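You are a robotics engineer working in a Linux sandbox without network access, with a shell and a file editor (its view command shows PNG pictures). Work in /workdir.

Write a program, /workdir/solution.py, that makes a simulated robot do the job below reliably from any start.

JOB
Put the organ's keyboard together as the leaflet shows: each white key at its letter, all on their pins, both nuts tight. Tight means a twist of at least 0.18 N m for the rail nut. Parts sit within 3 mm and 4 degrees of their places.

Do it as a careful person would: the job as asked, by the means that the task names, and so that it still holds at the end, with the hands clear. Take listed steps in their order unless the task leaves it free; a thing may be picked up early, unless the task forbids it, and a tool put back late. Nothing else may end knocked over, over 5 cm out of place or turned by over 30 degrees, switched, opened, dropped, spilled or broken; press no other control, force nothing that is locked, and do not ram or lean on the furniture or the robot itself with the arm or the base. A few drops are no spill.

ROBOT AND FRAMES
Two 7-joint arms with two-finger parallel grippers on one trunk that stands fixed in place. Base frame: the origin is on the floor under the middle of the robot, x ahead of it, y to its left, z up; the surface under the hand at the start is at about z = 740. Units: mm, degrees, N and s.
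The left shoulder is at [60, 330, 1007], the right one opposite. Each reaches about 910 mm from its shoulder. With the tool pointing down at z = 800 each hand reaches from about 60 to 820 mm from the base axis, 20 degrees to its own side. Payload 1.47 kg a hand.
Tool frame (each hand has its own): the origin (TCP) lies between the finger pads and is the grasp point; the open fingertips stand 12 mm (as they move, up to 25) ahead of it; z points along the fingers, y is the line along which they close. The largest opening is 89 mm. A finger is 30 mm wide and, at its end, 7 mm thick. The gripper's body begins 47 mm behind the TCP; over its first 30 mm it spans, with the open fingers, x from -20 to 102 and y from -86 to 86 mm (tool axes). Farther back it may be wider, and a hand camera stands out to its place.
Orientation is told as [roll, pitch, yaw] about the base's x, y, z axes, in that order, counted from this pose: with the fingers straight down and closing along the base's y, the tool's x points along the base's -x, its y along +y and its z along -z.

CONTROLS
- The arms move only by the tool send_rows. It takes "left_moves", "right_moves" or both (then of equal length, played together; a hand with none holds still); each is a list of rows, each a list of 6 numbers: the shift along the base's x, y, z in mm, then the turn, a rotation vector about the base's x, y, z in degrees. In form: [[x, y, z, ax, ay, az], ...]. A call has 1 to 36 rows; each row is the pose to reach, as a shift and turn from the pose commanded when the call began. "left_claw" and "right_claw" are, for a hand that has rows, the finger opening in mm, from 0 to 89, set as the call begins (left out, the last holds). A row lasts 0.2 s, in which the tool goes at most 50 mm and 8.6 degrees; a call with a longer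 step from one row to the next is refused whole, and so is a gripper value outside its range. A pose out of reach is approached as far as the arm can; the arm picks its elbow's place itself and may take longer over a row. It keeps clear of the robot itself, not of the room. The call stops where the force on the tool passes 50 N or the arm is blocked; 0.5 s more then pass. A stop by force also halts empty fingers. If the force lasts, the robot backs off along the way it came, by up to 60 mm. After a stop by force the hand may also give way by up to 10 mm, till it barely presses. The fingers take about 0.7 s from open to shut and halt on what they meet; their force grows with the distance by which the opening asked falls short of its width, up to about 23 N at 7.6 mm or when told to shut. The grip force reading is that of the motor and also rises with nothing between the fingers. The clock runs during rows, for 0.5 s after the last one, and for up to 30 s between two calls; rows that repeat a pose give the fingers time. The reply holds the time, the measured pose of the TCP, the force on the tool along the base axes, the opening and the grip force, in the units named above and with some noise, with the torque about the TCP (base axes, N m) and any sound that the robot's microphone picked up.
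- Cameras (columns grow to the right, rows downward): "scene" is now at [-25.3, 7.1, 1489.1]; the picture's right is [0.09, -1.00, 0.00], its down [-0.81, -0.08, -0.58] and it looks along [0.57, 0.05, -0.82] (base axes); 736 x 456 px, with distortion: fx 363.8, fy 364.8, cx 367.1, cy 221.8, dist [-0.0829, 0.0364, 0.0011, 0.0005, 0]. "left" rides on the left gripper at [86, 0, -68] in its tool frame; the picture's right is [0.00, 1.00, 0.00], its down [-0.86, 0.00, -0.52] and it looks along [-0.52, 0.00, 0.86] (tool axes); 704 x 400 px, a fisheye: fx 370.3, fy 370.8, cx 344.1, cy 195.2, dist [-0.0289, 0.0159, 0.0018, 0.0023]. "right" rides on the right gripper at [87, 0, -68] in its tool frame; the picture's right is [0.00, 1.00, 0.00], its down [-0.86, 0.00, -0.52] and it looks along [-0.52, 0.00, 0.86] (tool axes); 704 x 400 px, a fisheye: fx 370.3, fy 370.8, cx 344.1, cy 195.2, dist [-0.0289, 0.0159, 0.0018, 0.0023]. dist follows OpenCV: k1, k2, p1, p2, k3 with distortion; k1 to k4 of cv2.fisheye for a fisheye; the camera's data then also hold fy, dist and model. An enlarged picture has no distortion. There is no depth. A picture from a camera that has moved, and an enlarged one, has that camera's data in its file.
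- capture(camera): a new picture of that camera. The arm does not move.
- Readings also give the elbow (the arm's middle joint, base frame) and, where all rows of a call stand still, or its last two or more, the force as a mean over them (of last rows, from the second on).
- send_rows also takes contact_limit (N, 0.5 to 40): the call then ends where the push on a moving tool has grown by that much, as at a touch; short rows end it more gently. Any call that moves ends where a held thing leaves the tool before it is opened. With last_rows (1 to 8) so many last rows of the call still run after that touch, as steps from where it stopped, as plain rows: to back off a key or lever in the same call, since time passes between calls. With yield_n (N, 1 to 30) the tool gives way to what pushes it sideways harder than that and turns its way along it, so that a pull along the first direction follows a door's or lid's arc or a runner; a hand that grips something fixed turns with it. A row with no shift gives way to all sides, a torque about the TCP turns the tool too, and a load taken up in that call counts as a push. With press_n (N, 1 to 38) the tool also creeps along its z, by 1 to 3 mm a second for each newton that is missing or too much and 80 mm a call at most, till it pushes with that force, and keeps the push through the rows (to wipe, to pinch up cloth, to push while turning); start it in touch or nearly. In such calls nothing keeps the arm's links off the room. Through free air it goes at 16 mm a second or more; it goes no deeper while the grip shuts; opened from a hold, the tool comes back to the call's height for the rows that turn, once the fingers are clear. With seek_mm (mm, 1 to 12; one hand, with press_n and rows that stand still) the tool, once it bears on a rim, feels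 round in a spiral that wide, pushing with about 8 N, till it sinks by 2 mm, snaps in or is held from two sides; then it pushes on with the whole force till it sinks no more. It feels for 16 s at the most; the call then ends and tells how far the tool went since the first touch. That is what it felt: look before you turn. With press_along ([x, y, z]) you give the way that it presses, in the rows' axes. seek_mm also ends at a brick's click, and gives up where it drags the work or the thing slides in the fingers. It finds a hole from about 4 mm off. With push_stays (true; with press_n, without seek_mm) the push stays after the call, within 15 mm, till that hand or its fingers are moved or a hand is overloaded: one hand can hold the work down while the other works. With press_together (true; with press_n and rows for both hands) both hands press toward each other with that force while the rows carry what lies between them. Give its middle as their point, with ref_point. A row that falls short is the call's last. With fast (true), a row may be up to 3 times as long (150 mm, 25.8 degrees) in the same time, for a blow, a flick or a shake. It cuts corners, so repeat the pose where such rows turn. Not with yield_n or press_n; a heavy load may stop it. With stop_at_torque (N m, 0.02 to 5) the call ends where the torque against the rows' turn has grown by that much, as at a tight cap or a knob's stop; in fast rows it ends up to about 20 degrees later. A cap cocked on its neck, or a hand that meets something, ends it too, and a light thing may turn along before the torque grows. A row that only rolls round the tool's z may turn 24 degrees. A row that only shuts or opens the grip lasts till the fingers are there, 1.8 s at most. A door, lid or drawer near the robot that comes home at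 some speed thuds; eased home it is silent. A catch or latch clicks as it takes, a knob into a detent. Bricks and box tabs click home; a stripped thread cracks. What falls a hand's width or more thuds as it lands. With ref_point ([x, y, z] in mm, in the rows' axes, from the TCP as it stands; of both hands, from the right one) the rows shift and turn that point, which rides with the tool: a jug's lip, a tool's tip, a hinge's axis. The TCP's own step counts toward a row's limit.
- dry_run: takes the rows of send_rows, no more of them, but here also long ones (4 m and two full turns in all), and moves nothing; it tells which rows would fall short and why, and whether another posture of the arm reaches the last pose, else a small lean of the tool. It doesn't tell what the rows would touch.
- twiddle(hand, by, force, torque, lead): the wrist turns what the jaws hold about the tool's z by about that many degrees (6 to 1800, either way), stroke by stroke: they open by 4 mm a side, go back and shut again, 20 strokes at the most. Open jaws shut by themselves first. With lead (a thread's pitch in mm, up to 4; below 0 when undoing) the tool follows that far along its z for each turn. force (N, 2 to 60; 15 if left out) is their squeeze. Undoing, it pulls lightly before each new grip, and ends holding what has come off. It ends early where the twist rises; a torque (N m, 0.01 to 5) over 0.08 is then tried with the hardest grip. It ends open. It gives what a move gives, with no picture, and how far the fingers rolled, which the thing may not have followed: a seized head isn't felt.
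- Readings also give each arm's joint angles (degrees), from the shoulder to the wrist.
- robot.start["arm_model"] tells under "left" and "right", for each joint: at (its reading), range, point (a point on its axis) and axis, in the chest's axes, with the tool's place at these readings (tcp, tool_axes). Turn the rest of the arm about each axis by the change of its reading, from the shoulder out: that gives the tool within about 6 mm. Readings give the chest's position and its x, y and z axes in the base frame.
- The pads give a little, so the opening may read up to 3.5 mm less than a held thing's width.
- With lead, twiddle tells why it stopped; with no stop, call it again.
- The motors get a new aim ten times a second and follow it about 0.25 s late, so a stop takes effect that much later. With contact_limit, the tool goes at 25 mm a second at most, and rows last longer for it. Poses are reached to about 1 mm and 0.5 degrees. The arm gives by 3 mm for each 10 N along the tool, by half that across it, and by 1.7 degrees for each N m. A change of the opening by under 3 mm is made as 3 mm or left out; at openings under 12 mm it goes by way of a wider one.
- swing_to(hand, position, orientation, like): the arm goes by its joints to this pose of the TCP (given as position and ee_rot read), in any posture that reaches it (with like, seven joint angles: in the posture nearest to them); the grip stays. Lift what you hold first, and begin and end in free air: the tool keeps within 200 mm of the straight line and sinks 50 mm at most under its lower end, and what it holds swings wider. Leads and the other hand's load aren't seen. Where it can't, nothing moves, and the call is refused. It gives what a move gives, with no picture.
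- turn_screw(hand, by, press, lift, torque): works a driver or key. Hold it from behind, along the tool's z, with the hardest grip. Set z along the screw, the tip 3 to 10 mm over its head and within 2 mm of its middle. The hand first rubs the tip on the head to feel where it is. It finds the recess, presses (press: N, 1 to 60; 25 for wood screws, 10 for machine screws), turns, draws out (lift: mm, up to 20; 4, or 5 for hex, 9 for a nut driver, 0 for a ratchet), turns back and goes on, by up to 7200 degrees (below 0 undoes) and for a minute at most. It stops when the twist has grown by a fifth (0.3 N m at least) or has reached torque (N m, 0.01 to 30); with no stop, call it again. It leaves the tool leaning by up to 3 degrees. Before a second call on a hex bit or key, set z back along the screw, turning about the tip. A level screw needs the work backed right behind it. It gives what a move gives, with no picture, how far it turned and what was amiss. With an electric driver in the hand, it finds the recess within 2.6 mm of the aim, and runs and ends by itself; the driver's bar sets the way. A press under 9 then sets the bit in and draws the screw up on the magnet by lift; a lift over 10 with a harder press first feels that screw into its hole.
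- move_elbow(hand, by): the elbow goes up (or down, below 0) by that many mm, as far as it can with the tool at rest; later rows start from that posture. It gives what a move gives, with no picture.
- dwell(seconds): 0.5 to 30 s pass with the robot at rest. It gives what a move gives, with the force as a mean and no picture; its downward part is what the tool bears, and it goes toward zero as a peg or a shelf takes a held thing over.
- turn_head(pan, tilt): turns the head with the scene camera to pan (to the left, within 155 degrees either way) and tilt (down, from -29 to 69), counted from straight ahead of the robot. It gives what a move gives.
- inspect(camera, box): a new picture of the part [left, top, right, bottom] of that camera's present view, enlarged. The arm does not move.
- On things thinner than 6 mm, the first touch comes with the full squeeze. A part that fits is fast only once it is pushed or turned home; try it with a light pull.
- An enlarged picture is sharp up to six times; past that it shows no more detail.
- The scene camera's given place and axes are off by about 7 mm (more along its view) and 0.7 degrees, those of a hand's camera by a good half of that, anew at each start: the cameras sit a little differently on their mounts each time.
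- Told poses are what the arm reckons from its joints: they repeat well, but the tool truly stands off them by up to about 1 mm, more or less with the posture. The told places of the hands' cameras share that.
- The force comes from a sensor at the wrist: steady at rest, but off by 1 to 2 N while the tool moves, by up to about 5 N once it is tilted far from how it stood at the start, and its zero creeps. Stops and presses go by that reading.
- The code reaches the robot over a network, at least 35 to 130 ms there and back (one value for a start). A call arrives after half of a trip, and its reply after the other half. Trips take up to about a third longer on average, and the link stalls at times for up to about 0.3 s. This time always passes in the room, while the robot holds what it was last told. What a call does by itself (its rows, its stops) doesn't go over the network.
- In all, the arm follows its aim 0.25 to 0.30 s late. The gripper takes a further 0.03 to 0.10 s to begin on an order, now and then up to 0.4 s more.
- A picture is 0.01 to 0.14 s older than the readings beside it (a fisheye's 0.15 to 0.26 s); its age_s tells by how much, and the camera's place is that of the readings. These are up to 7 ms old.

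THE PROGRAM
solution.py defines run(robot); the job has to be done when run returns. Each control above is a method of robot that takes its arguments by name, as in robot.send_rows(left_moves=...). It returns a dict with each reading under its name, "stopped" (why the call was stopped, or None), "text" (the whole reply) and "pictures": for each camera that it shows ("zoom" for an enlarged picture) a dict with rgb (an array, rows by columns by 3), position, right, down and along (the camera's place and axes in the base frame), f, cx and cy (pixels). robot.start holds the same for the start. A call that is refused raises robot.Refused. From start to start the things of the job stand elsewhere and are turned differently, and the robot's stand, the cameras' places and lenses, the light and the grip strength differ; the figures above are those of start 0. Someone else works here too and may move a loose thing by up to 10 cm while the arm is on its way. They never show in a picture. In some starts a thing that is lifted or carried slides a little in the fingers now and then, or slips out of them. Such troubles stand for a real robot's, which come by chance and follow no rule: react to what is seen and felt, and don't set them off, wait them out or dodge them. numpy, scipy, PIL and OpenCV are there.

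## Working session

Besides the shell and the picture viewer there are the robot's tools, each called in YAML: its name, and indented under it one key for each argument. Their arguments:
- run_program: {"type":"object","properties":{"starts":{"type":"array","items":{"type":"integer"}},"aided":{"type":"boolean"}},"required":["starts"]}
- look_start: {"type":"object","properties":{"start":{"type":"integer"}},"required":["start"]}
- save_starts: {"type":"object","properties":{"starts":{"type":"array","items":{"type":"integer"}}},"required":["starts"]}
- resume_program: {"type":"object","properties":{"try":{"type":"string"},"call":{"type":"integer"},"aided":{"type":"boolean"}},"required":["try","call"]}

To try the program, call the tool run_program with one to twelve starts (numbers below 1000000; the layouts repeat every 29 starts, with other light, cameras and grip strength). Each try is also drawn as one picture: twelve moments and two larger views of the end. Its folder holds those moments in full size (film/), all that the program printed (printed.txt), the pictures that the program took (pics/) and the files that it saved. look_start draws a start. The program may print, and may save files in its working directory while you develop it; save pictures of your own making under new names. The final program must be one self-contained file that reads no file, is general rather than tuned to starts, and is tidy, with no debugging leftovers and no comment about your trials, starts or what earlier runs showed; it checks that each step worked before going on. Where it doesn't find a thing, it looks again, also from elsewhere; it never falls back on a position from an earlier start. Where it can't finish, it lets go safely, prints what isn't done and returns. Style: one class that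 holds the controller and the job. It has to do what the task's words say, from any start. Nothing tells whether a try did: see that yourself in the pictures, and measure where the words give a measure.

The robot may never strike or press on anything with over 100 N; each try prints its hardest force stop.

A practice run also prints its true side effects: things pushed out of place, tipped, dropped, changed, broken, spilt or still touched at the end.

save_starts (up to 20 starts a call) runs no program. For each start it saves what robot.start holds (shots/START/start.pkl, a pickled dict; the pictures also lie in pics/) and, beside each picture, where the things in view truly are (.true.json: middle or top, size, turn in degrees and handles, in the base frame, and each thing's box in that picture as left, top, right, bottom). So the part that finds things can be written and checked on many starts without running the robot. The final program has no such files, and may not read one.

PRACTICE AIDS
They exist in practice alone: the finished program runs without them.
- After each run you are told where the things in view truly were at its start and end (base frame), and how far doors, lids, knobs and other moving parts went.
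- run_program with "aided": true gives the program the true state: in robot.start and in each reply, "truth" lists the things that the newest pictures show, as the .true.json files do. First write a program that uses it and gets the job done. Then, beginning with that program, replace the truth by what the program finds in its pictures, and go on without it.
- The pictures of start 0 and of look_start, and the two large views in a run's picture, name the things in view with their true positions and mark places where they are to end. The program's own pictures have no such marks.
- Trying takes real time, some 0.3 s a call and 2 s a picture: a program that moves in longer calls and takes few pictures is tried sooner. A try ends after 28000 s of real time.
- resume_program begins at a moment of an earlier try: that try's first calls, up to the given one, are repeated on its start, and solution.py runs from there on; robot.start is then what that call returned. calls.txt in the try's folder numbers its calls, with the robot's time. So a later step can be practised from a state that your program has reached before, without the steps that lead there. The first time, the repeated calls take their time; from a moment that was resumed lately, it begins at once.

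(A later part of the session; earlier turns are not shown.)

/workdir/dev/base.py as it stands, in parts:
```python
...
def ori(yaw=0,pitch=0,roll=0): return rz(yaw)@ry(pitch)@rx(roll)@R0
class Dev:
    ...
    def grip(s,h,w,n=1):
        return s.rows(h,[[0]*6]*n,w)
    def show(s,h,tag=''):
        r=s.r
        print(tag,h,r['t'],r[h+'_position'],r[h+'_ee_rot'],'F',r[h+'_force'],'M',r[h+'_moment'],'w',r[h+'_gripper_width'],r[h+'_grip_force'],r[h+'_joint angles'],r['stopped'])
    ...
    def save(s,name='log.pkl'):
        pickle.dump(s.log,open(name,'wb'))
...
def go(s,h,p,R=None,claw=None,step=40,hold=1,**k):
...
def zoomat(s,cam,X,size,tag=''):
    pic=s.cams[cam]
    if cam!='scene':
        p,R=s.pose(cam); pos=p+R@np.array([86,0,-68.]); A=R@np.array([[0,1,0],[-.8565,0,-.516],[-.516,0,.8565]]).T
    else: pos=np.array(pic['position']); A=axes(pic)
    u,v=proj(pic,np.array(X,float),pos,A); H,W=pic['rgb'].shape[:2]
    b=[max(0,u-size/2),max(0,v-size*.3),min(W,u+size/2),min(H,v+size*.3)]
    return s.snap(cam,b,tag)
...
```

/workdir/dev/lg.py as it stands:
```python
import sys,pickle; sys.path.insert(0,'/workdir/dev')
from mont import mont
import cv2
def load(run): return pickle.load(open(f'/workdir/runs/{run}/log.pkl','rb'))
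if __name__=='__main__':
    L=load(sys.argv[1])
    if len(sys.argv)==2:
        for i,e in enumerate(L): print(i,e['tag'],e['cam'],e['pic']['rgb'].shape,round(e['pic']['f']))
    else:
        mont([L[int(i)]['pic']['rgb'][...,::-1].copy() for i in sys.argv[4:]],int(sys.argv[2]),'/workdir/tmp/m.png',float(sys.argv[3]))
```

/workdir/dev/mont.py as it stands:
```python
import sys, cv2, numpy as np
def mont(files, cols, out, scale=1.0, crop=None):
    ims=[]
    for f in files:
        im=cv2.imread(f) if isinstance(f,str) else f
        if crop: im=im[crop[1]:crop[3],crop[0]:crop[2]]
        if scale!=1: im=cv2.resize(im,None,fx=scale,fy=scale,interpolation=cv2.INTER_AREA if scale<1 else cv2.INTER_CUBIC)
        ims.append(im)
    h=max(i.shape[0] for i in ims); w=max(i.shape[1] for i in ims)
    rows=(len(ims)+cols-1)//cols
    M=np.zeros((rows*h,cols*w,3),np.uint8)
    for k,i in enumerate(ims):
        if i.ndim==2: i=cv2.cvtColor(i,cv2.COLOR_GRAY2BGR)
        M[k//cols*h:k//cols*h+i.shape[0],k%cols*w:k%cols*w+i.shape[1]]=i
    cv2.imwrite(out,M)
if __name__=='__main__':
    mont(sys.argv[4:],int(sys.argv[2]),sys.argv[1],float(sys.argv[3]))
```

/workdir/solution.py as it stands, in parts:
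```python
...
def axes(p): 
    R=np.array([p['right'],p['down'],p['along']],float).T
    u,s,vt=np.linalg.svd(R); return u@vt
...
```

resume_program:
  try: "009_start0"
  call: 30
  aided: true

```text
start 0: the program ran to its end; ended at 104 s after 23 calls; force stops 0; side effects: none; picture: runs/010_start0/film.png
truly, at the start (base frame, mm): white organ key middle [570.0, -332.0, 749.0], turned -99.0 degrees; black organ key middle [610.0, 332.0, 754.0], turned -88.0 degrees; white organ key middle [526.0, 284.0, 749.0], turned -81.0 degrees; black organ key middle [632.0, 181.0, 754.0], turned -91.0 degrees; white organ key middle [549.0, 133.0, 749.0], turned 99.0 degrees; white organ key middle [605.0, -539.0, 749.0], turned 150.0 degrees; black organ key middle [627.0, -282.0, 754.0], turned -87.0 degrees; white organ key middle [668.0, 375.0, 749.0], turned -96.0 degrees; black organ key middle [615.0, -385.0, 754.0], turned -88.0 degrees; white organ key middle [582.0, -425.0, 749.0], turned -87.0 degrees; black organ key middle [813.0, -255.0, 754.0], turned 127.0 degrees; white organ key middle [593.0, 224.0, 749.0], turned 94.0 degrees; wide organ key middle [593.0, -229.0, 749.0], turned 98.0 degrees; front strip middle [380.0, -37.0, 751.0], turned -117.0 degrees; hold-down rail middle [505.0, 438.0, 746.0], turned 4.0 degrees; rail nut middle [829.0, -398.0, 748.0], turned -107.0 degrees
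truly, at the end (base frame, mm): white organ key middle [570.0, -332.0, 749.0], turned -99.0 degrees; black organ key middle [610.0, 332.0, 754.0], turned -88.0 degrees; white organ key middle [526.0, 284.0, 749.0], turned -81.0 degrees; black organ key middle [632.0, 181.0, 754.0], turned -91.0 degrees; white organ key middle [549.0, 133.0, 749.0], turned 99.0 degrees; white organ key middle [605.0, -539.0, 749.0], turned 150.0 degrees; black organ key middle [627.0, -282.0, 754.0], turned -87.0 degrees; white organ key middle [668.0, 375.0, 749.0], turned -96.0 degrees; black organ key middle [615.0, -385.0, 754.0], turned -88.0 degrees; white organ key middle [582.0, -425.0, 749.0], turned -87.0 degrees; black organ key middle [813.0, -255.0, 754.0], turned 127.0 degrees; white organ key middle [593.0, 224.0, 749.0], turned 94.0 degrees; wide organ key middle [593.0, -229.0, 749.0], turned 98.0 degrees; front strip middle [380.0, -37.0, 751.0], turned -117.0 degrees; hold-down rail middle [725.0, -51.0, 788.0], turned -90.0 degrees; rail nut middle [724.0, -162.0, 808.0], turned 117.0 degrees
nut right 72.8 [469.8, -169.2, 769.9] [0.1, 0.0, 180.0] F [0.3, 0.1, 0.1] M [0.02, 0.04, 0.0] w 24.4 23.2 [-19.7, 20.1, 39.7, 134.2, -24.4, 32.5, 39.2] None
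 right 77.8 [724.2, -162.8, 846.7] [0.0, 0.1, 180.0] F [0.1, -0.2, -0.1] M [0.03, 0.01, 0.0] w 24.4 22.9 [-3.2, 55.8, 32.8, 59.4, -28.1, 71.8, 26.2] None
STOPPED stopped in row 4 (right hand): the force on the tool changed by as much as was asked; the commanded pose now lies on the row's line, as far along as the tool got
down right 79.4 [724.2, -162.5, 843.3] [0.0, 0.0, 180.0] F [-0.5, 0.2, 0.0] M [-0.01, 0.04, 0.01] w 24.4 23.1 [-3.1, 56.0, 32.6, 59.5, -28.1, 71.4, 26.2] stopped in row 4 (right hand): the force on the tool changed by as much as was asked; the commanded pose now lies on the row's line, as far along as the tool got
[([725.0, -163.0, 821.0], -106.0)]
tw right 99.1 [724.5, -162.1, 841.1] [-0.2, -0.2, -139.9] F [0.3, -0.3, 0.2] M [0.05, 0.04, 0.0] w 0.0 18.3 [-2.3, 56.3, 31.4, 58.8, -27.0, 71.6, -14.5] the grip shut on nothing
t: 99.1
left_position: [450.3, 349.0, 948.7]
left_ee_rot: [0.1, 0.0, -89.7]
left_force: [0.1, -0.4, 0.0]
left_mean force: [0.15, -0.29, -0.06]
left_moment: [0.05, 0.02, 0.0]
left_gripper_width: 26.0
left_grip_force: 0.0
left_joint angles: [3.8, -14.1, -6.2, 134.7, -1.8, 59.2, 89.0]
left_elbow: [40.1
[([724.0, -162.0, 808.0], 117.0)]
tw right 101.4 [724.5, -162.1, 841.1] [-0.2, -0.2, -139.9] F [0.3, -0.3, 0.2] M [0.04, 0.04, 0.01] w 0.0 18.5 [-2.3, 56.3, 31.4, 58.8, -27.0, 71.6, -14.5] the jaws are shut, and hold nothing
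t: 101.4
left_position: [450.3, 349.0, 948.7]
left_ee_rot: [0.1, 0.0, -89.7]
left_force: [0.2, -0.2, -0.1]
left_mean force: [0.17, -0.28, -0.06]
left_moment: [0.03, 0.03, 0.0]
left_gripper_width: 26.0
left_grip_force: 0.0
left_joint angles: [3.8, -14.1, -6.2, 134.7, -1.8, 59.2, 89.0]
left_elbow: [40
[([724.0, -162.0, 808.0], 117.0)]
tw right 103.6 [724.5, -162.1, 841.1] [-0.2, -0.2, -139.9] F [0.3, -0.2, 0.2] M [0.04, 0.04, 0.0] w 0.0 18.4 [-2.3, 56.3, 31.4, 58.8, -27.0, 71.6, -14.5] the jaws are shut, and hold nothing
t: 103.6
left_position: [450.3, 349.0, 948.7]
left_ee_rot: [0.1, 0.0, -89.7]
left_force: [0.2, -0.3, -0.2]
left_mean force: [0.16, -0.28, -0.06]
left_moment: [0.04, 0.03, -0.01]
left_gripper_width: 26.0
left_grip_force: 0.0
left_joint angles: [3.8, -14.1, -6.2, 134.7, -1.8, 59.2, 89.0]
left_elbow: [
[([724.0, -162.0, 808.0], 117.0)]
```

```bash
cd /workdir && python3 dev/lg.py 010_start0 && python3 dev/lg.py 010_start0 2 0.8 0 2 3 1
```

```text
0 nut scene (454, 736, 3) 2375
1 nut right (704, 704, 3) 707
2 nut scene (454, 736, 3) 2375
3 nut scene (454, 736, 3) 2375
4 nut scene (454, 736, 3) 2375
5 nut scene (454, 736, 3) 2375
```

View /workdir/tmp/m.png

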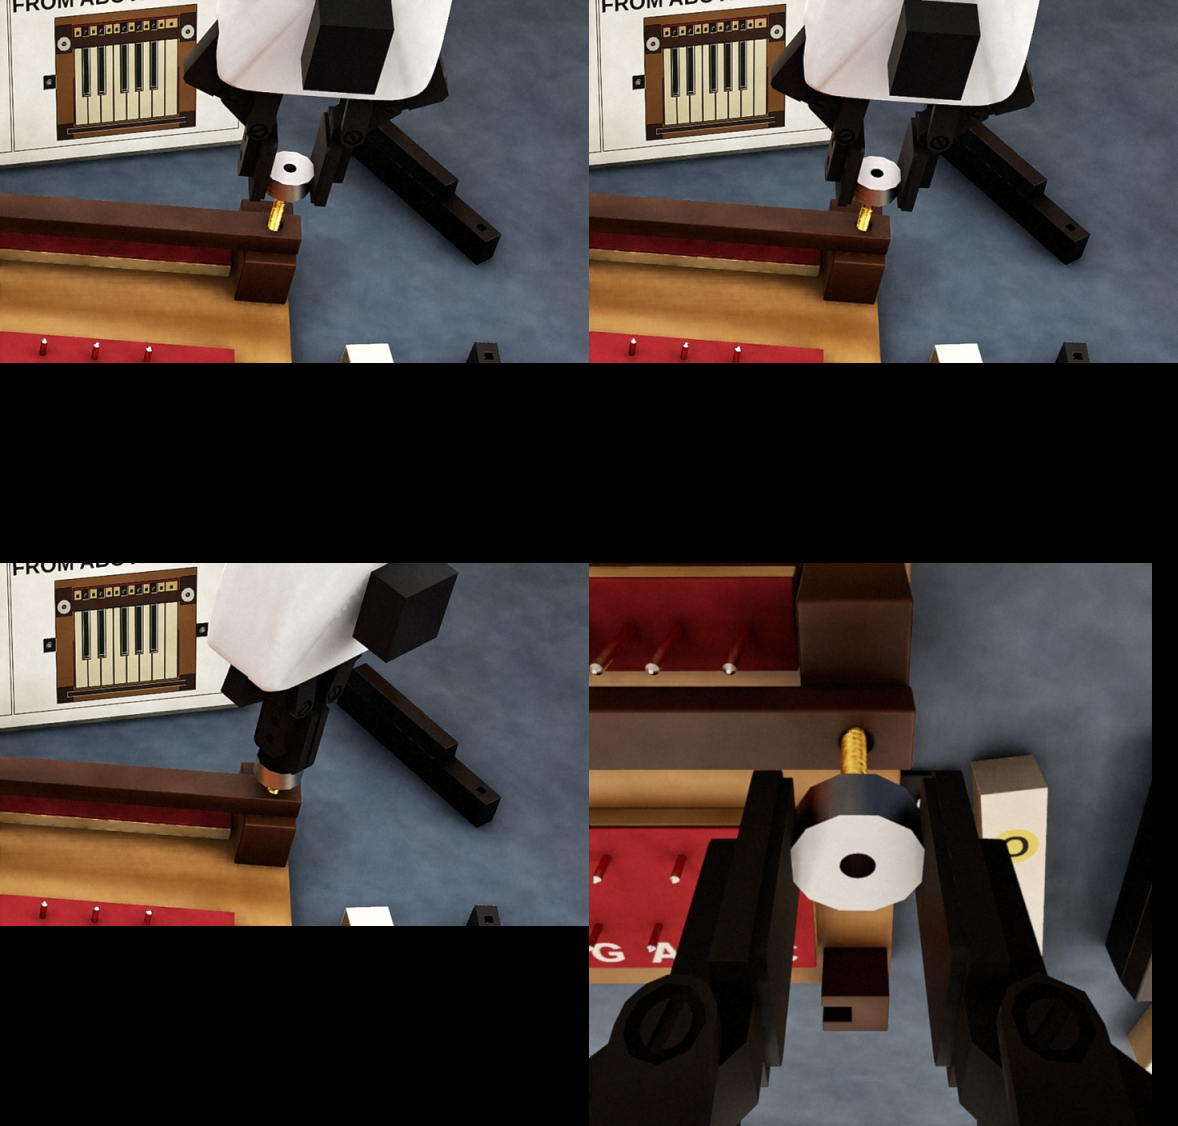

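```bash
cd /workdir && cat runs/010_start0/calls.txt | tail -24 && cat > dev/e7.py <<'EOF'
def tr(r,name):
    return [(t['centre'],t['yaw']) for t in r.get('truth',[]) if name in t['name']]
def run(robot):
    d=Dev(robot); d.r=robot.dwell(seconds=0.5)
    d.cams={'scene':robot.capture(camera='scene')['pictures']['scene']}
    O=np.array([740.2,-50.3,740]); h='right'
    d.grip(h,36,3)
    t=O+[-15.9,-111.9,60+5+24.8]
    d.go(h,t,ori(-180),hold=2); d.show(h)
    d.zoomat('scene',O+[-16,-112,70],110,'nut')
    for i in range(7):
        d.r=robot.twiddle(hand=h,by=360,force=15,lead=1.0,torque=0.25); d.show(h,'tw'); print([l for l in d.r['text'].split('\n') if not l.startswith(('left','right','chest','head'))])
        d.zoomat('scene',O+[-16,-112,70],110,'nut'); print(tr(robot.capture(camera='right'),'nut'))
        if d.r['stopped']: break
    d.save()
EOF
cat dev/cam.py dev/base.py dev/e7.py > solution.py
```

```text
30 62.3 s capture
31 63.3 s dwell
32 63.6 s capture
33 67.8 s send_rows
34 69.8 s send_rows
35 71.2 s send_rows
36 72.8 s send_rows
37 74.2 s send_rows
38 76.6 s send_rows
39 77.8 s send_rows
40 77.8 s inspect
41 77.9 s inspect
42 79.4 s send_rows
43 79.4 s inspect
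44 79.5 s capture
45 99.1 s twiddle
46 99.2 s inspect
47 99.3 s capture
48 101.4 s twiddle
49 101.4 s inspect
50 101.5 s capture
51 103.6 s twiddle
52 103.6 s inspect
53 103.7 s capture
```

resume_program:
  try: "010_start0"
  call: 53
  aided: true

```text
start 0: the program ran to its end; ended at 291 s after 26 calls; force stops 0; side effects: none; picture: runs/011_start0/film.png
truly, at the start (base frame, mm): white organ key middle [570.0, -332.0, 749.0], turned -99.0 degrees; black organ key middle [610.0, 332.0, 754.0], turned -88.0 degrees; white organ key middle [526.0, 284.0, 749.0], turned -81.0 degrees; black organ key middle [632.0, 181.0, 754.0], turned -91.0 degrees; white organ key middle [549.0, 133.0, 749.0], turned 99.0 degrees; white organ key middle [605.0, -539.0, 749.0], turned 150.0 degrees; black organ key middle [627.0, -282.0, 754.0], turned -87.0 degrees; white organ key middle [668.0, 375.0, 749.0], turned -96.0 degrees; black organ key middle [615.0, -385.0, 754.0], turned -88.0 degrees; white organ key middle [582.0, -425.0, 749.0], turned -87.0 degrees; black organ key middle [813.0, -255.0, 754.0], turned 127.0 degrees; white organ key middle [593.0, 224.0, 749.0], turned 94.0 degrees; wide organ key middle [593.0, -229.0, 749.0], turned 98.0 degrees; front strip middle [380.0, -37.0, 751.0], turned -117.0 degrees; hold-down rail middle [505.0, 438.0, 746.0], turned 4.0 degrees; rail nut middle [829.0, -398.0, 748.0], turned -107.0 degrees
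truly, at the end (base frame, mm): white organ key middle [570.0, -332.0, 749.0], turned -99.0 degrees; black organ key middle [610.0, 332.0, 754.0], turned -88.0 degrees; white organ key middle [526.0, 284.0, 749.0], turned -81.0 degrees; black organ key middle [632.0, 181.0, 754.0], turned -91.0 degrees; white organ key middle [549.0, 133.0, 749.0], turned 99.0 degrees; white organ key middle [605.0, -539.0, 749.0], turned 150.0 degrees; black organ key middle [627.0, -282.0, 754.0], turned -87.0 degrees; white organ key middle [668.0, 375.0, 749.0], turned -96.0 degrees; black organ key middle [615.0, -385.0, 754.0], turned -88.0 degrees; white organ key middle [582.0, -425.0, 749.0], turned -87.0 degrees; black organ key middle [813.0, -255.0, 754.0], turned 127.0 degrees; white organ key middle [593.0, 224.0, 749.0], turned 94.0 degrees; wide organ key middle [593.0, -229.0, 749.0], turned 98.0 degrees; front strip middle [380.0, -37.0, 751.0], turned -117.0 degrees; hold-down rail middle [725.0, -51.0, 788.0], turned -90.0 degrees; rail nut middle [724.0, -162.0, 802.0], turned 125.0 degrees
 right 108.5 [724.9, -161.8, 829.8] [-0.1, 0.1, -179.9] F [-0.1, -0.1, 0.2] M [0.02, -0.01, 0.0] w 36.0 0.1 [1.0, 54.9, 23.9, 60.7, -20.9, 68.1, 23.3] None
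tw right 137.0 [723.9, -162.0, 828.9] [0.0, 0.2, 179.6] F [-0.1, 0.1, -0.1] M [0.0, -0.02, 0.0] w 38.4 0.0 [6.5, 53.0, 13.5, 61.7, -11.9, 66.3, 20.0] None
['t: 137.0', 'fingers rolled: 360.0', 'strokes: 4']
[([724.0, -162.0, 807.0], 117.0)]
tw right 165.2 [724.0, -162.0, 828.5] [0.3, 0.3, 179.5] F [0.2, -0.2, 0.3] M [0.04, 0.03, 0.0] w 38.4 0.0 [9.7, 52.5, 8.0, 62.0, -7.3, 65.7, 18.1] None
['t: 165.2', 'fingers rolled: 360.0', 'strokes: 4']
[([724.0, -162.0, 806.0], 116.0)]
tw right 193.8 [723.7, -161.9, 827.4] [0.2, 0.9, 179.7] F [-0.1, -0.4, -0.1] M [0.07, -0.01, 0.0] w 38.4 0.0 [11.2, 51.7, 5.3, 63.5, -5.0, 64.2, 16.9] None
['t: 193.8', 'fingers rolled: 360.0', 'strokes: 4']
[([724.0, -162.0, 805.0], 117.0)]
tw right 222.1 [723.5, -162.4, 825.7] [-0.1, 1.1, 179.3] F [0.2, -0.1, 0.3] M [0.03, 0.03, 0.01] w 38.4 0.1 [11.9, 51.4, 3.9, 64.3, -3.6, 63.4, 16.6] None
['t: 222.1', 'fingers rolled: 360.0', 'strokes: 4']
[([724.0, -162.0, 804.0], 116.0)]
tw right 250.3 [723.2, -161.6, 824.7] [-0.2, 1.4, 179.4] F [0.2, 0.2, 0.3] M [-0.02, 0.03, 0.01] w 38.4 0.0 [12.4, 51.0, 3.2, 65.2, -3.0, 62.5, 16.2] None
['t: 250.3', 'fingers rolled: 360.0', 'strokes: 4']
[([724.0, -162.0, 803.0], 116.0)]
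tw right 278.6 [722.9, -162.3, 823.6] [-0.5, 1.8, 179.0] F [0.3, -0.1, 0.0] M [0.02, 0.03, 0.01] w 38.0 0.1 [12.5, 50.4, 2.8, 66.4, -2.4, 61.3, 16.3] None
['t: 278.6', 'fingers rolled: 360.0', 'strokes: 4']
[([724.0, -162.0, 802.0], 130.0)]
tw right 290.6 [723.0, -162.3, 823.4] [-0.8, 1.5, 167.6] F [0.1, -0.1, 0.1] M [0.02, 0.0, 0.02] w 37.6 0.1 [13.8, 50.6, 0.6, 66.1, -0.6, 61.6, 26.9] the twist at the wrist rose to the torque asked for
['t: 290.6', 'fingers rolled: 10.0', 'strokes: 2', 'stopped: the twist at the wrist rose to the torque asked for']
[([724.0, -162.0, 802.0], 125.0)]
```

View /workdir/runs/003_start0/pics/002_scene.png

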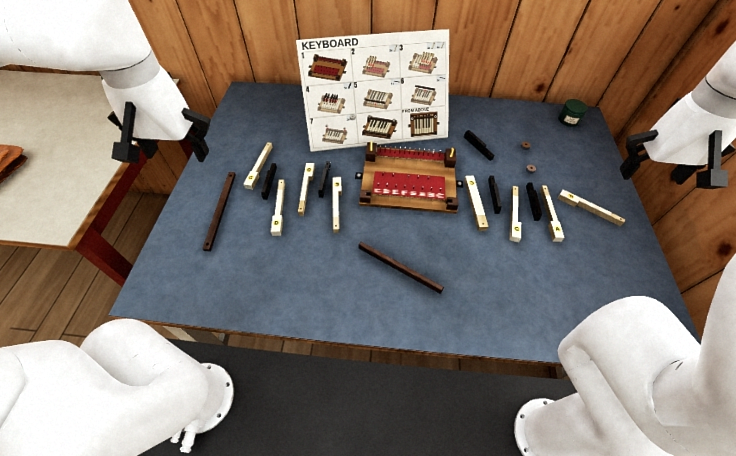

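```bash
cd /workdir && cat runs/003_start0/printed.txt | head -20 | cut -c1-400; cat runs/003_start0/pics/003_zoom.json runs/003_start0/pics/002_scene.json; python3 - <<'EOF'
import pickle,numpy as np
for s in range(20):
    st=pickle.load(open(f'shots/{s}/start.pkl','rb'))
    print(s,st['left_position'],st['left_ee_rot'][2],st['right_position'],st['right_ee_rot'][2],st.get('head pan, tilt'),st['left_joint angles'][2],st['right_joint angles'][2],st['right_elbow'])
print(st['arm_model']['left'])
EOF
python3 dev/lay.py | cut -c1-110
```

```text
[{'name': 'white organ key', 'centre': [570.0, -332.0, 749.0], 'size': [22.0, 169.0, 18.0], 'yaw': -99.0, 'tilt': 0, 'foot_top_z': [740.0, 758.0]}, {'name': 'black organ key', 'centre': [610.0, 332.0, 754.0], 'size': [12.0, 120.0, 29.0], 'yaw': -88.0, 'tilt': 0, 'foot_top_z': [740.0, 769.0]}, {'name': 'white organ key', 'centre': [526.0, 284.0, 749.0], 'size': [22.0, 169.0, 18.0], 'yaw': -81.0, 't
t: 2.6
left_position: [400.0, 380.3, 1059.8]
left_ee_rot: [-0.1, 0.0, -0.1]
left_force: [-0.2, -0.1, -0.4]
left_moment: [0.01, -0.03, 0.0]
left_gripper_width: 88.8
left_grip_force: 0.1
left_joint angles: [26.1, -30.3, -26.6, 126.5, -13.1, 81.4, -175.4]
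left_elbow: [-26.1, 398.0, 1284.1]
right_position: [464.5, -474.8, 1033.8]
right_ee_rot: [0.0, -0.1, 0.0]
right_force: [0.2, -0.2, 0.2]
right_moment: [0.03, 0.03, -0.01]
right_gripper_width: 88.8
right_grip_force: 0.0
right_joint angles: [-65.9, -13.2, 41.8, 116.1, 9.2, 74.0, 152.6]
right_elbow: [79.9, -288.9, 1300.9]
left joints allow a turn about the tool's z of: [60.0, -360.0]
chest position: [0.0, -0.0, 1007.1]
{"position": [-25.4, 7.3, 1489.1], "right": [0.0928, -0.9957, 0.0001], "down": [-0.814, -0.0759, -0.5758], "along": [0.5734, 0.0534, -0.8176], "f": 1179.6, "cx": 341.6, "cy": 654.6, "age_s": 0.108}{"position": [-25.5, 7.3, 1489.1], "right": [0.0928, -0.9957, 0.0001], "down": [-0.814, -0.0759, -0.5759], "along": [0.5734, 0.0533, -0.8175], "f": 363.8, "cx": 367.1, "cy": 221.8, "fy": 364.8, "dist": [-0.0829, 0.0364, 0.0011, 0.0005, 0], "model": "radial", "age_s": 0.115}0 [485.4, 64.2, 1038.7] 0.0 [464.5, -474.8, 1034.0] 0.0 [5.3, 54.8] 20.5 41.9 [79.9, -288.9, 1300.9]
1 [373.4, 117.8, 1092.9] 0.0 [544.8, -346.5, 1013.9] 0.1 [7.0, 50.8] -14.9 86.7 [137.0, -218.1, 1272.0]
2 [431.2, 168.8, 1020.1] 0.0 [383.1, -259.7, 1117.2] -0.1 [8.7, 53.5] -14.2 -39.5 [50.0, -497.2, 1252.9]
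3 [385.2, 70.1, 1081.0] -0.1 [446.5, -248.1, 1074.6] -0.1 [3.4, 52.4] 4.4 -56.9 [117.2, -504.0, 1241.9]
4 [453.0, 94.7, 1034.1] 0.0 [423.2, -326.0, 1055.7] 0.0 [-6.1, 49.9] 2.1 47.6 [27.7, -172.0, 1257.1]
5 [370.1, 128.0, 1097.8] -0.1 [410.2, -214.7, 1081.0] -0.1 [-1.5, 52.7] -21.9 -44.5 [70.1, -465.9, 1272.0]
6 [535.3, 71.4, 1040.4] 0.0 [428.1, -316.7, 1028.6] -0.1 [2.2, 52.2] 27.3 -48.5 [33.0, -478.0, 1264.0]
7 [365.5, 140.4, 1111.7] 0.0 [434.2, -161.7, 1053.1] -0.1 [16.2, 55.0] -16.3 -50.8 [93.0, -420.1, 1289.2]
8 [438.6, 149.1, 1040.1] 0.0 [416.6, -201.5, 1043.6] -0.1 [13.0, 53.2] -13.2 -47.8 [78.0, -460.0, 1273.9]
9 [373.2, 118.8, 1084.6] 0.0 [525.6, -327.2, 1031.7] 0.0 [11.2, 52.2] -21.7 77.9 [115.0, -209.9, 1274.0]
10 [434.5, 158.7, 1062.7] -0.1 [403.8, -226.0, 1082.3] -0.1 [9.2, 51.9] -13.6 -43.6 [65.0, -476.9, 1265.9]
11 [460.8, 41.2, 986.9] 0.0 [391.8, -246.6, 1076.9] -0.1 [4.1, 52.1] 8.9 -42.2 [53.9, -495.7, 1253.9]
12 [498.0, 92.7, 1031.6] 0.0 [386.6, -255.0, 1049.5] -0.1 [1.6, 52.3] 15.7 -42.9 [46.1, -505.1, 1247.1]
13 [382.0, 83.2, 1114.6] -0.2 [382.8, -260.0, 1070.9] -0.1 [0.1, 52.3] -0.4 -41.3 [44.1, -508.2, 1244.8]
14 [460.4, 41.6, 1011.8] -0.1 [465.4, -430.3, 1039.1] 0.0 [-5.5, 54.1] 11.8 44.6 [70.9, -266.8, 1298.1]
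15 [533.0, 88.7, 1014.4] 0.0 [401.4, -230.6, 1095.9] -0.1 [-0.8, 51.7] 26.4 -42.8 [64.0, -478.1, 1265.1]
16 [437.4, 151.8, 1035.5] -0.1 [415.8, -204.1, 1078.9] -0.1 [10.5, 52.1] -13.4 -45.6 [76.0, -457.1, 1275.9]
17 [461.8, 25.2, 1055.0] -0.1 [386.7, -254.2, 1079.6] 0.0 [8.2, 52.0] 12.6 -41.5 [49.0, -502.0, 1249.9]
18 [376.2, 108.1, 1067.8] 0.0 [390.9, -247.7, 1116.9] -0.1 [6.1, 54.6] -3.6 -40.6 [56.9, -488.1, 1259.0]
19 [449.2, 110.4, 1018.4] -0.1 [465.1, -332.7, 1060.8] 0.0 [9.6, 54.6] 2.2 50.4 [52.0, -228.2, 1286.2]
{'at': [27.15, -5.92, 2.17, 114.97, 0.23, 71.01, -150.83], 'range': [[-175.0, 175.0], [-116.0, 118.0], [-175.0, 175.0], [-3.0, 181.0], [-175.0, 175.0], [-95.0, 178.0], [-175.0, 175.0]], 'point': [[60.0, 330.0, 0.0], [60.0, 330.0, 0.0], [33.1, 343.8, 291.4], [78.6, 318.2, 296.8], [383.1, 147.5, 258.3], [383.1, 147.5, 258.3], [449.3, 110.4, 161.2]], 'axis': [[0.0, 0.0, -1.0], [0.4564, 0.8898, 0.0], [0.0918, -0.0471, -0.9947], [0.4896, 0.872, 0.0039], [-0.8248, 0.4616, 0.3264], [0.4884, 0.8726, 0.0002], [0.0008, -0.0006, 1.0]], 'slides': [False, False, False, False, False, False, False], 'tcp': [449.2, 110.5, 11.4], 'tool_axes': [[-1.0, 0.0011, 0.0008], [0.0011, 1.0, 0.0006], [-0.0008, 0.0006, -1.0]]}
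0 [[195, -670], [1035, -670], [1035, 595], [195, 595]] [('black', 756, 31)] [18. 18. 20.]
1 [[205, -450], [975, -450], [975, 700], [205, 700]] [('white', 731, 5), ('hold-', 729, 77)] [ 8. 22. 24.]
2 [[191, -512], [997, -521], [1011, 758], [205, 767]] [('black', 726, 52)] [16. 18. 20.]
3 [[195, 695], [195, -610], [1075, -610], [1075, 695]] [('black', 730, 57), ('hold-', 746, 87)] [18. 20. 24.]
4 [[196, -684], [1012, -690], [1020, 587], [205, 592]] [('white', 716, 61), ('black', 728, 57), ('hold-', 760,
5 [[199, 727], [205, -565], [1026, -562], [1020, 731]] [] [18. 18. 22.]
6 [[190, -680], [1045, -680], [1045, 600], [190, 600]] [('hold-', 724, 80)] [20. 21. 23.]
7 [[190, -500], [970, -500], [970, 785], [190, 785]] [('black', 729, 56)] [16. 17. 17.]
8 [[193, -499], [1018, -507], [1031, 798], [206, 806]] [('black', 716, 30), ('hold-', 753, 47)] [ 6. 12. 21.]
9 [[144, -696], [978, -732], [1041, 737], [207, 772]] [('black', 834, 57), ('hold-', 715, 71)] [15. 18. 24.]
10 [[191, -505], [1027, -511], [1036, 767], [200, 772]] [('black', 752, 7), ('hold-', 744, 89)] [11. 21. 26.]
11 [[185, -660], [1040, -660], [1040, 625], [185, 625]] [('black', 736, 43)] [19. 19. 21.]
12 [[185, -511], [889, -522], [909, 698], [205, 709]] [] [11. 13. 17.]
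13 [[166, 642], [207, -576], [957, -550], [915, 668]] [('hold-', 808, 59)] [20. 22. 22.]
14 [[185, -702], [1037, -719], [1063, 570], [211, 587]] [] [17. 20. 20.]
15 [[200, -590], [1050, -590], [1050, 695], [200, 695]] [('hold-', 718, 68)] [10. 22. 24.]
16 [[210, -485], [975, -485], [975, 805], [210, 805]] [('hold-', 853, 77)] [12. 36. 37.]
17 [[195, -625], [1015, -625], [1015, 645], [195, 645]] [('hold-', 842, 43)] [19. 20. 25.]
18 [[194, -553], [1059, -561], [1071, 719], [205, 726]] [('hold-', 750, 67)] [ 9. 19. 20.]
19 [[200, -580], [1065, -580], [1065, 700], [200, 700]] [('hold-', 784, 81)] [16. 19. 21.]
[[ 736.3   244.22  740.  ]
 [ 840.44 -160.6   740.  ]] 417.9997692189353
[147.73 258.5 ] [-3.49  2.26 -0.57 -1.8 ]
```

```bash
mkdir -p /workdir/src && cd /workdir && cat > src/a_geometry.py <<'EOF'
"""Assembles the organ's keyboard: white keys, black keys, front strip, rail and two nuts.

The head camera finds the parts, the hand cameras measure them by fitting edge models to the
pictures, and every part is checked on its seat before the next one is fetched.
Poses are 4 x 4 matrices; units are mm, degrees, N and N m.
"""
import functools
import itertools
from types import SimpleNamespace as Record

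import cv2
import numpy as np
from scipy import ndimage, optimize
from scipy.spatial import ConvexHull
from scipy.spatial.transform import Rotation


# ---------------------------------------------------------------- geometry

def frame(shift=(0, 0, 0), turn=(0, 0, 0)):
    pose = np.eye(4)
    pose[:3, :3] = Rotation.from_rotvec(turn, degrees=True).as_matrix()
    pose[:3, 3] = shift
    return pose


def flat(x=0.0, y=0.0, z=0.0, yaw=0.0):
    return frame((x, y, z), (0, 0, yaw))


def from_axes(position, x_axis, y_axis, z_axis):
    u, _, vt = np.linalg.svd(np.array([x_axis, y_axis, z_axis], float).T)
    pose = frame(position)
    pose[:3, :3] = u @ vt
    return pose


def inverse(pose):
    return np.linalg.inv(pose)


def carry(pose, points):
    return np.asarray(points, float) @ pose[:3, :3].T + pose[:3, 3]


def shifted(pose, shift):
    return frame(shift) @ pose


def raised(pose, height):
    return shifted(pose, (0, 0, height))


def turn_of(pose):
    return Rotation.from_matrix(pose[:3, :3]).as_rotvec(degrees=True)


def yaw_of(pose):
    return np.degrees(np.arctan2(pose[1, 0], pose[0, 0]))


def step_between(start, end):
    """Shift and rotation vector from start to end, in the base's axes."""
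    return np.r_[end[:3, 3] - start[:3, 3], turn_of(end @ inverse(start))]


def apart(first, second):
    step = step_between(first, second)
    return np.linalg.norm(step[:3]), np.linalg.norm(step[3:])


def nudged(pose, change, pivot):
    """The pose after a small shift and a turn about pivot, all in its own axes."""
    return pose @ frame(pivot + change[:3], change[3:]) @ frame(-pivot)


def unit(vector):
    return vector / np.linalg.norm(vector, axis=-1, keepdims=True)


def span(low, high, step):
    return np.linspace(low, high, int(np.ceil((high - low) / step)) + 1)


def around(reach, step):
    return span(-reach, reach, step)
EOF
cat > src/b_models.py <<'EOF'


# ---------------------------------------------------------------- models

def ring(outline, z):
    return np.c_[np.array(outline, float), np.full(len(outline), z)]


def rectangle(x0, x1, y0, y1):
    return [(x0, y0), (x1, y0), (x1, y1), (x0, y1)]


def polygon(x, y, radius, sides=12):
    angles = (np.arange(sides) + 0.5) * 2 * np.pi / sides
    return np.c_[x + radius * np.cos(angles), y + radius * np.sin(angles)]


def loop(points):
    return list(zip(points, np.roll(points, -1, axis=0)))


def prism(outline, z0, z1):
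    low, high = ring(outline, z0), ring(outline, z1)
    return loop(low) + loop(high) + list(zip(low, high))


def block(x0, x1, y0, y1, z0, z1):
    return np.r_[ring(rectangle(x0, x1, y0, y1), z0), ring(rectangle(x0, x1, y0, y1), z1)]


def make_shape(edges, solids, spacing=4.0):
    """Edge points to fit, convex solids that hide things, and boxes and points that collide."""
    points, directions = [np.zeros((0, 3))], [np.zeros((0, 3))]
    for start, end in edges:
        length = np.linalg.norm(end - start)
        if length > 1:
            count = max(1, round(1.6 * np.sqrt(length)))
            points.append(np.linspace(start, end, count + 2)[1:-1])
            directions.append(np.tile((end - start) / length, (count, 1)))
    low = np.array([solid.min(0) for solid in solids])
    high = np.array([solid.max(0) for solid in solids])
    cloud = [ring(list(itertools.product(span(a[0], b[0], spacing), span(a[1], b[1], spacing))), b[2])
             for a, b in zip(low, high)]
    return Record(points=np.concatenate(points), directions=np.concatenate(directions),
                  solids=solids, planes=[ConvexHull(solid).equations for solid in solids],
                  centres=(low + high) / 2, halves=(high - low) / 2, corners=np.concatenate(solids),
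                  middle=(low.min(0) + high.max(0)) / 2, size=high.max(0) - low.min(0),
                  cloud=np.concatenate(cloud))


def white_key(head_middle, tail):
    """Origin under the rear hole, x from head to tail; tail is half the tail's width."""
    right, left = head_middle - 11.25, head_middle + 11.25
    outline = np.array([(-161, right), (-111.7, right), (-111.7, -tail), (10, -tail),
                        (10, tail), (-111.7, tail), (-111.7, left), (-161, left)])
    wood = ring([(-26.5, -tail), (10, -tail), (10, tail), (-26.5, tail)], 17.7)
    edges = (loop(ring(np.minimum(outline, (-26.5, 99)), 18.4)) + loop(ring(outline, 0))
             + list(zip(ring(outline, 0), ring(outline, 17.7))) + list(zip(wood, wood[1:]))
             + loop(ring(rectangle(-2.4, 2.4, -2, 2), 17.7)))
    return make_shape(edges, [block(-161, -111.7, right, left, 0, 18.4),
                              block(-161, -26.5, -tail, tail, 0, 18.4),
                              block(-30, 10, -tail, tail, 0, 17.7)])


def black_key():
    foot, top = ring(rectangle(-110.2, -27.8, -5.3, 5.3), 17.8), ring(rectangle(-106, -28, -4.95, 4.95), 28.9)
    edges = (prism(rectangle(-110, 9.8, -5.87, 5.87), 0, 17.8) + loop(top) + list(zip(foot, top))
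             + loop(ring(rectangle(-2.5, 2.5, -2.2, 2.2), 17.8)))
    return make_shape(edges, [block(-110, 9.8, -5.87, 5.87, 0, 17.8), np.r_[foot, top]])


def rail():
    edges = prism(rectangle(-126, 126, -8.8, 8.8), 0, 11.7)
    for x in (-112.3, 112.3):
        edges += loop(ring(polygon(x, 0, 4.1), 11.7))
    return make_shape(edges, [block(-126, 126, -8.8, 8.8, 0, 11.7)])


def strip():
    return make_shape(prism(rectangle(-110, 110, -5, 5), 0, 22), [block(-110, 110, -5, 5, 0, 22)])


def nut():
    outline = polygon(0, 0, 12.7)
    edges = loop(ring(outline, 0)) + loop(ring(outline, 16)) + loop(ring(polygon(0, 0, 3.1), 16))
    return make_shape(edges, [np.r_[ring(outline, 0), ring(outline, 16)]])


def bed():
    """Origin at table level under the middle of the rear pins, x away from the player."""
    edges = prism(rectangle(-183.6, 29.4, -127.6, 127.6), 0, 12)
    solids = [block(-183.6, 29.4, -127.6, 127.6, 0, 12)]
    for x0, x1 in ((-156, -76), (-14.5, 14)):
        edges += loop(ring(rectangle(x0, x1, -96, 96), FELT))
        solids.append(block(x0, x1, -96, 96, 12, FELT))
    front_post = [(-181.8, 98.5), (-174.6, 98.5), (-174.6, 110.7), (-163.3, 110.7),
                  (-163.3, 98.5), (-156.2, 98.5), (-156.2, 125.8), (-181.8, 125.8)]
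    for side in (1, -1):
        edges += prism(np.multiply(front_post, (1, side)), 12, 34.4)
        edges += prism(np.multiply(rectangle(-31.7, 15.7, 98.7, 125.7), (1, side)), 12, POST_TOP)
        solids += [solid * (1, side, 1) for solid in (
            block(-181.8, -174.6, 98.5, 125.8, 12, 34.4), block(-163.3, -156.2, 98.5, 125.8, 12, 34.4),
            block(-181.8, -156.2, 110.7, 125.8, 12, 34.4), block(-31.7, 15.7, 98.7, 125.7, 12, POST_TOP),
            block(STUD_X - 3, STUD_X + 3, STUD_Y - 3, STUD_Y + 3, POST_TOP, STUD_TOP))]
    shape = make_shape(edges, solids, spacing=6)
    shape.cloud = np.r_[shape.cloud, ring([(0, y) for y in around(87, 4)], PIN_TOP),
                        [(STUD_X, y, z) for y in (-STUD_Y, STUD_Y) for z in span(POST_TOP, STUD_TOP, 5)]]
    return shape


def leaflet():
    """Origin in the middle of its foot; it leans back along x."""
    face = np.array([(0, -210, 0), (0, 210, 0), (148, 210, 258), (148, -210, 258)], float)
    shape = make_shape(loop(face), [np.r_[face, face + (3, 0, 0)]], spacing=500)
    shape.cloud = np.array([(148 * u, y, 258 * u) for u in span(0, 1, 0.035) for y in around(210, 10)])
    return shape


def tips_ahead(opening):
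    """How far the fingertips stand ahead of the TCP."""
    return np.sqrt(60 ** 2 - (opening / 2 - 7.5) ** 2) - 34.9


@functools.lru_cache(maxsize=None)
def gripper(opening):
    tip, pad = tips_ahead(opening), opening / 2
    finger = [block(-15, 15, pad, pad + 7.5, tip - 9, tip), block(-15, 15, pad, pad + 13, tip - 25, tip - 9),
              block(-15, 15, pad, pad + 26, tip - 45, tip - 25), block(-20, 20, pad, pad + 45, -77, -20)]
    body = [block(-30, 30, -60, 60, -200, -47), block(65, 108, -22, 22, -105, -47),
            block(-65, -30, -22, 22, -122, -78), block(-50, 50, -50, 50, -300, -120)]
    shape = make_shape([], finger + [solid * (1, -1, 1) for solid in finger] + body, spacing=500)
    shape.planes = shape.planes[:9]
    return shape


TABLE = 740.0
FELT, PIN_TOP, POST_TOP, RAIL_TOP, STUD_TOP = 21.5, 46.5, 41.6, 53.3, 73.5
STUD_X, STUD_Y = -15.9, 111.9
BED, LEAFLET = bed(), leaflet()

# White keys by letter: y of the rear pin and half the tail's width. The shape tells the letter.
WHITE_KEYS = {'C': (86.78, 6.73), 'D': (58.75, 6.73), 'E': (30.72, 6.73), 'F': (16.85, 6.15),
              'G': (-10.04, 6.15), 'A': (-36.95, 6.15), 'B': (-63.85, 6.15), 'wide C': (-82.25, 11.25)}
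BLACK_PINS = (72.76, 44.74, 3.4, -23.5, -50.4)

# Each kind of part: its shape, width and top where it is held, and where along it that may be.
KINDS = {name: Record(shape=white_key(82.25 - 23.5 * place - pin, tail), width=2 * tail, top=18.4,
                      holds=(-80, -68, -92, -55, -42, -25, -8))
         for place, (name, (pin, tail)) in enumerate(WHITE_KEYS.items())}
KINDS.update(
    black=Record(shape=black_key(), width=10.5, top=28.9, holds=(-60, -72, -46, -88)),
    strip=Record(shape=strip(), width=10, top=22, holds=(0, 25, -25, 50, -50, 75, -75, 95, -95)),
    rail=Record(shape=rail(), width=17.6, top=11.7, holds=(0, 25, -25, 50, -50, 75, -75, 105, -105)),
    nut=Record(shape=nut(), width=24.6, top=16, holds=(0,)))


# ---------------------------------------------------------------- the arms

SHOULDERS = {'left': np.array([60, 330, 1007.0]), 'right': np.array([60, -330, 1007.0])}
DOWN = np.diag([-1.0, 1.0, -1.0, 1.0])
HAND_CAMERA = from_axes((86, 0, -68), (0, 1, 0), (-0.8565, 0, -0.516), (-0.516, 0, 0.8565))
MOST_STRETCH, MOST_TWIST = 641, 160


def arm_plane(hand, position, pointing):
    """The outward direction across the tool, and how far the arm is stretched."""
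    wrist = position - 247 * pointing - SHOULDERS[hand]
    along = wrist @ pointing
    across = wrist - along * pointing
    return unit(across), np.hypot(along, np.linalg.norm(across) - 76)


def twist_of(hand, tool):
    """The last joint's share of a tool pose: 0 with the camera outward."""
    outward, _ = arm_plane(hand, tool[:3, 3], tool[:3, 2])
    return np.degrees(np.arctan2(np.cross(outward, tool[:3, 0]) @ tool[:3, 2], outward @ tool[:3, 0]))


def stretch_of(hand, tool):
    return arm_plane(hand, tool[:3, 3], tool[:3, 2])[1]


def reaches(hand, tool):
    return stretch_of(hand, tool) < MOST_STRETCH and abs(twist_of(hand, tool)) < MOST_TWIST


def tool_pose(hand, position, pointing, twist):
    outward, _ = arm_plane(hand, position, pointing)
    x_axis = Rotation.from_rotvec(pointing * twist, degrees=True).apply(outward)
    return from_axes(position, x_axis, np.cross(pointing, x_axis), pointing)


def glide(hand, start, end, stride=40.0):
    """Poses along a straight way, turning the wrist through the middle of its range."""
    twists = twist_of(hand, start), twist_of(hand, end)
    count = max(1, int(np.ceil(apart(start, end)[0] / stride)))
    while True:
        poses = [start]
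        for u in np.arange(1, count) / count:
            blend = start * (1 - u) + end * u
            poses.append(tool_pose(hand, blend[:3, 3], unit(blend[:3, 2]), np.interp(u, (0, 1), twists)))
        poses.append(end)
        widest = max(apart(a, b)[1] for a, b in zip(poses, poses[1:]))
        if widest < 8:
            return poses[1:]
        count = max(count + 1, int(count * widest / 8))
EOF
cat > dev/collect.py <<'EOF'
import pickle
class Col:
    def __init__(s,robot): s.robot=robot; s.r=robot.start; s.log=[]
    def tool(s,h): return frame(s.r[h+'_position'])@np.block([[Rotation.from_euler('xyz',s.r[h+'_ee_rot'],degrees=True).as_matrix(),np.zeros((3,1))],[np.zeros(3),1]])@DOWN
    def go(s,h,T,w):
        P=glide(h,s.tool(h),T)+[T]
        while P:
            c,P=P[:20],P[20:]; a=s.tool(h)
            s.r=s.robot.send_rows(**{h+'_moves':[step_between(a,q).tolist() for q in c],h+'_claw':w})
        print(h,np.round(apart(s.tool(h),T),1),s.r[h+'_joint angles'],s.r[h+'_elbow'],s.r['stopped'])
def run(robot):
    c=Col(robot)
    for h in SHOULDERS:
        T=tool_pose(h,SHOULDERS[h]+(240,0,190),np.array([0,0,-1.]),0)
        print(h,twist_of(h,c.tool(h)),c.r[h+'_joint angles'])
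        c.r=robot.swing_to(hand=h,position=T[:3,3].tolist(),orientation=Rotation.from_matrix((T@DOWN)[:3,:3]).as_euler('xyz',degrees=True).tolist(),like=[0,-30,0,100,0,110,0])
        print(c.r['t'],c.r['stopped']); c.go(h,T,30)
    robot.turn_head(pan=0,tilt=53)
    wide=robot.capture(camera='scene')
    tiles=[]
    for top in (75,210):
        for left in (10,245,480):
            tiles.append(robot.inspect(camera='scene',box=[left,top,left+246,top+152])['pictures']['zoom'])
    pickle.dump(dict(wide=wide['pictures']['scene'],tiles=tiles,truth=wide.get('truth')),open('survey.pkl','wb'))
EOF
cat src/a_geometry.py src/b_models.py dev/collect.py > solution.py && python3 -c "import solution as s; print(len(s.BED.points),len(s.KINDS['C'].shape.points),len(s.BED.cloud))"
```

```text
902 244 2618
```

run_program:
  starts: [1,16]
  aided: true

```text
start 1: the program ran to its end; ended at 12 s after 12 calls; force stops 0; side effects: none; picture: runs/012_start1/film.png
truly, at the start (base frame, mm): white organ key middle [495.0, -236.0, 749.0], turned -91.0 degrees; black organ key middle [571.0, 469.0, 754.0], turned -101.0 degrees; white organ key middle [576.0, 387.0, 749.0], turned -90.0 degrees; black organ key middle [680.0, 247.0, 754.0], turned -65.0 degrees; white organ key middle [484.0, 227.0, 749.0], turned -81.0 degrees; white organ key middle [791.0, -334.0, 749.0], turned -85.0 degrees; black organ key middle [556.0, -183.0, 754.0], turned -88.0 degrees; white organ key middle [609.0, 589.0, 749.0], turned -71.0 degrees; black organ key middle [626.0, -311.0, 754.0], turned -74.0 degrees; white organ key middle [460.0, -315.0, 749.0], turned -100.0 degrees; black organ key middle [709.0, -203.0, 754.0], turned 10.0 degrees; white organ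 key middle [567.0, 339.0, 749.0], turned -89.0 degrees; wide organ key middle [571.0, -141.0, 749.0], turned -89.0 degrees; front strip middle [446.0, 144.0, 751.0], turned 173.0 degrees; hold-down rail middle [788.0, 377.0, 746.0], turned -99.0 degrees; rail nut middle [921.0, -259.0, 748.0], turned -76.0 degrees
truly, at the end (base frame, mm): white organ key middle [495.0, -236.0, 749.0], turned -91.0 degrees; black organ key middle [571.0, 469.0, 754.0], turned -101.0 degrees; white organ key middle [576.0, 387.0, 749.0], turned -90.0 degrees; black organ key middle [680.0, 247.0, 754.0], turned -65.0 degrees; white organ key middle [484.0, 227.0, 749.0], turned -81.0 degrees; white organ key middle [791.0, -334.0, 749.0], turned -85.0 degrees; black organ key middle [556.0, -183.0, 754.0], turned -88.0 degrees; white organ key middle [609.0, 589.0, 749.0], turned -71.0 degrees; black organ key middle [626.0, -311.0, 754.0], turned -74.0 degrees; white organ key middle [460.0, -315.0, 749.0], turned -100.0 degrees; black organ key middle [709.0, -203.0, 754.0], turned 10.0 degrees; white organ key middle [567.0, 339.0, 749.0], turned -89.0 degrees; wide organ key middle [571.0, -141.0, 749.0], turned -89.0 degrees; front strip middle [446.0, 144.0, 751.0], turned 173.0 degrees; hold-down rail middle [788.0, 377.0, 746.0], turned -99.0 degrees; rail nut middle [921.0, -259.0, 748.0], turned -76.0 degrees
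left 145.89846465459988 [52.5, -19.9, -14.9, 115.5, -5.1, 83.9, -141.0]
3.7 None
left [1.  0.5] [10.4, -38.5, -5.2, 111.1, -3.3, 107.5, 4.9] [-78.0, 360.0, 1269.0] None
right 177.94951409778508 [-101.9, -25.9, 86.7, 106.4, 26.6, 76.5, 157.8]
9.0 None
right [0.5 0.3] [10.6, -38.8, -5.3, 111.4, -3.5, 107.0, 5.4] [-79.1, -361.1, 1268.1] None

start 16: the program ran to its end; ended at 12 s after 12 calls; force stops 0; side effects: none; picture: runs/012_start16/film.png
truly, at the start (base frame, mm): white organ key middle [562.0, -132.0, 749.0], turned -97.0 degrees; black organ key middle [546.0, 546.0, 754.0], turned -75.0 degrees; white organ key middle [342.0, 426.0, 749.0], turned 5.0 degrees; black organ key middle [726.0, 376.0, 754.0], turned -100.0 degrees; white organ key middle [539.0, 347.0, 749.0], turned -96.0 degrees; white organ key middle [655.0, -369.0, 749.0], turned -94.0 degrees; black organ key middle [591.0, -77.0, 754.0], turned -93.0 degrees; white organ key middle [549.0, 688.0, 749.0], turned 157.0 degrees; black organ key middle [565.0, -191.0, 754.0], turned -95.0 degrees; white organ key middle [597.0, -253.0, 749.0], turned -86.0 degrees; black organ key middle [718.0, -87.0, 754.0], turned 165.0 degrees; white organ key middle [696.0, 452.0, 749.0], turned -79.0 degrees; wide organ key middle [533.0, -5.0, 749.0], turned -93.0 degrees; front strip middle [413.0, 153.0, 751.0], turned 67.0 degrees; hold-down rail middle [904.0, 454.0, 746.0], turned -69.0 degrees; rail nut middle [713.0, -187.0, 748.0], turned -75.0 degrees
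truly, at the end (base frame, mm): white organ key middle [562.0, -132.0, 749.0], turned -97.0 degrees; black organ key middle [546.0, 546.0, 754.0], turned -75.0 degrees; white organ key middle [342.0, 426.0, 749.0], turned 5.0 degrees; black organ key middle [726.0, 376.0, 754.0], turned -100.0 degrees; white organ key middle [539.0, 347.0, 749.0], turned -96.0 degrees; white organ key middle [655.0, -369.0, 749.0], turned -94.0 degrees; black organ key middle [591.0, -77.0, 754.0], turned -93.0 degrees; white organ key middle [549.0, 688.0, 749.0], turned 157.0 degrees; black organ key middle [565.0, -191.0, 754.0], turned -95.0 degrees; white organ key middle [597.0, -253.0, 749.0], turned -86.0 degrees; black organ key middle [718.0, -87.0, 754.0], turned 165.0 degrees; white organ key middle [696.0, 452.0, 749.0], turned -79.0 degrees; wide organ key middle [533.0, -5.0, 749.0], turned -93.0 degrees; front strip middle [413.0, 153.0, 751.0], turned 67.0 degrees; hold-down rail middle [904.0, 454.0, 746.0], turned -69.0 degrees; rail nut middle [713.0, -187.0, 748.0], turned -75.0 degrees
left 154.82434672698227 [40.1, -12.3, -13.4, 118.3, -2.9, 73.6, -152.2]
3.9 None
left [0.7 0.1] [10.8, -38.9, -5.4, 111.4, -3.6, 107.2, 5.6] [-80.2, 362.0, 1267.9] None
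right -160.41365025138222 [80.1, -31.5, -45.6, 117.2, -22.0, 86.3, -139.3]
8.5 None
right [0.6 0.1] [11.3, -38.6, -5.8, 111.2, -3.6, 107.2, 5.7] [-77.9, -363.2, 1268.9] None
```

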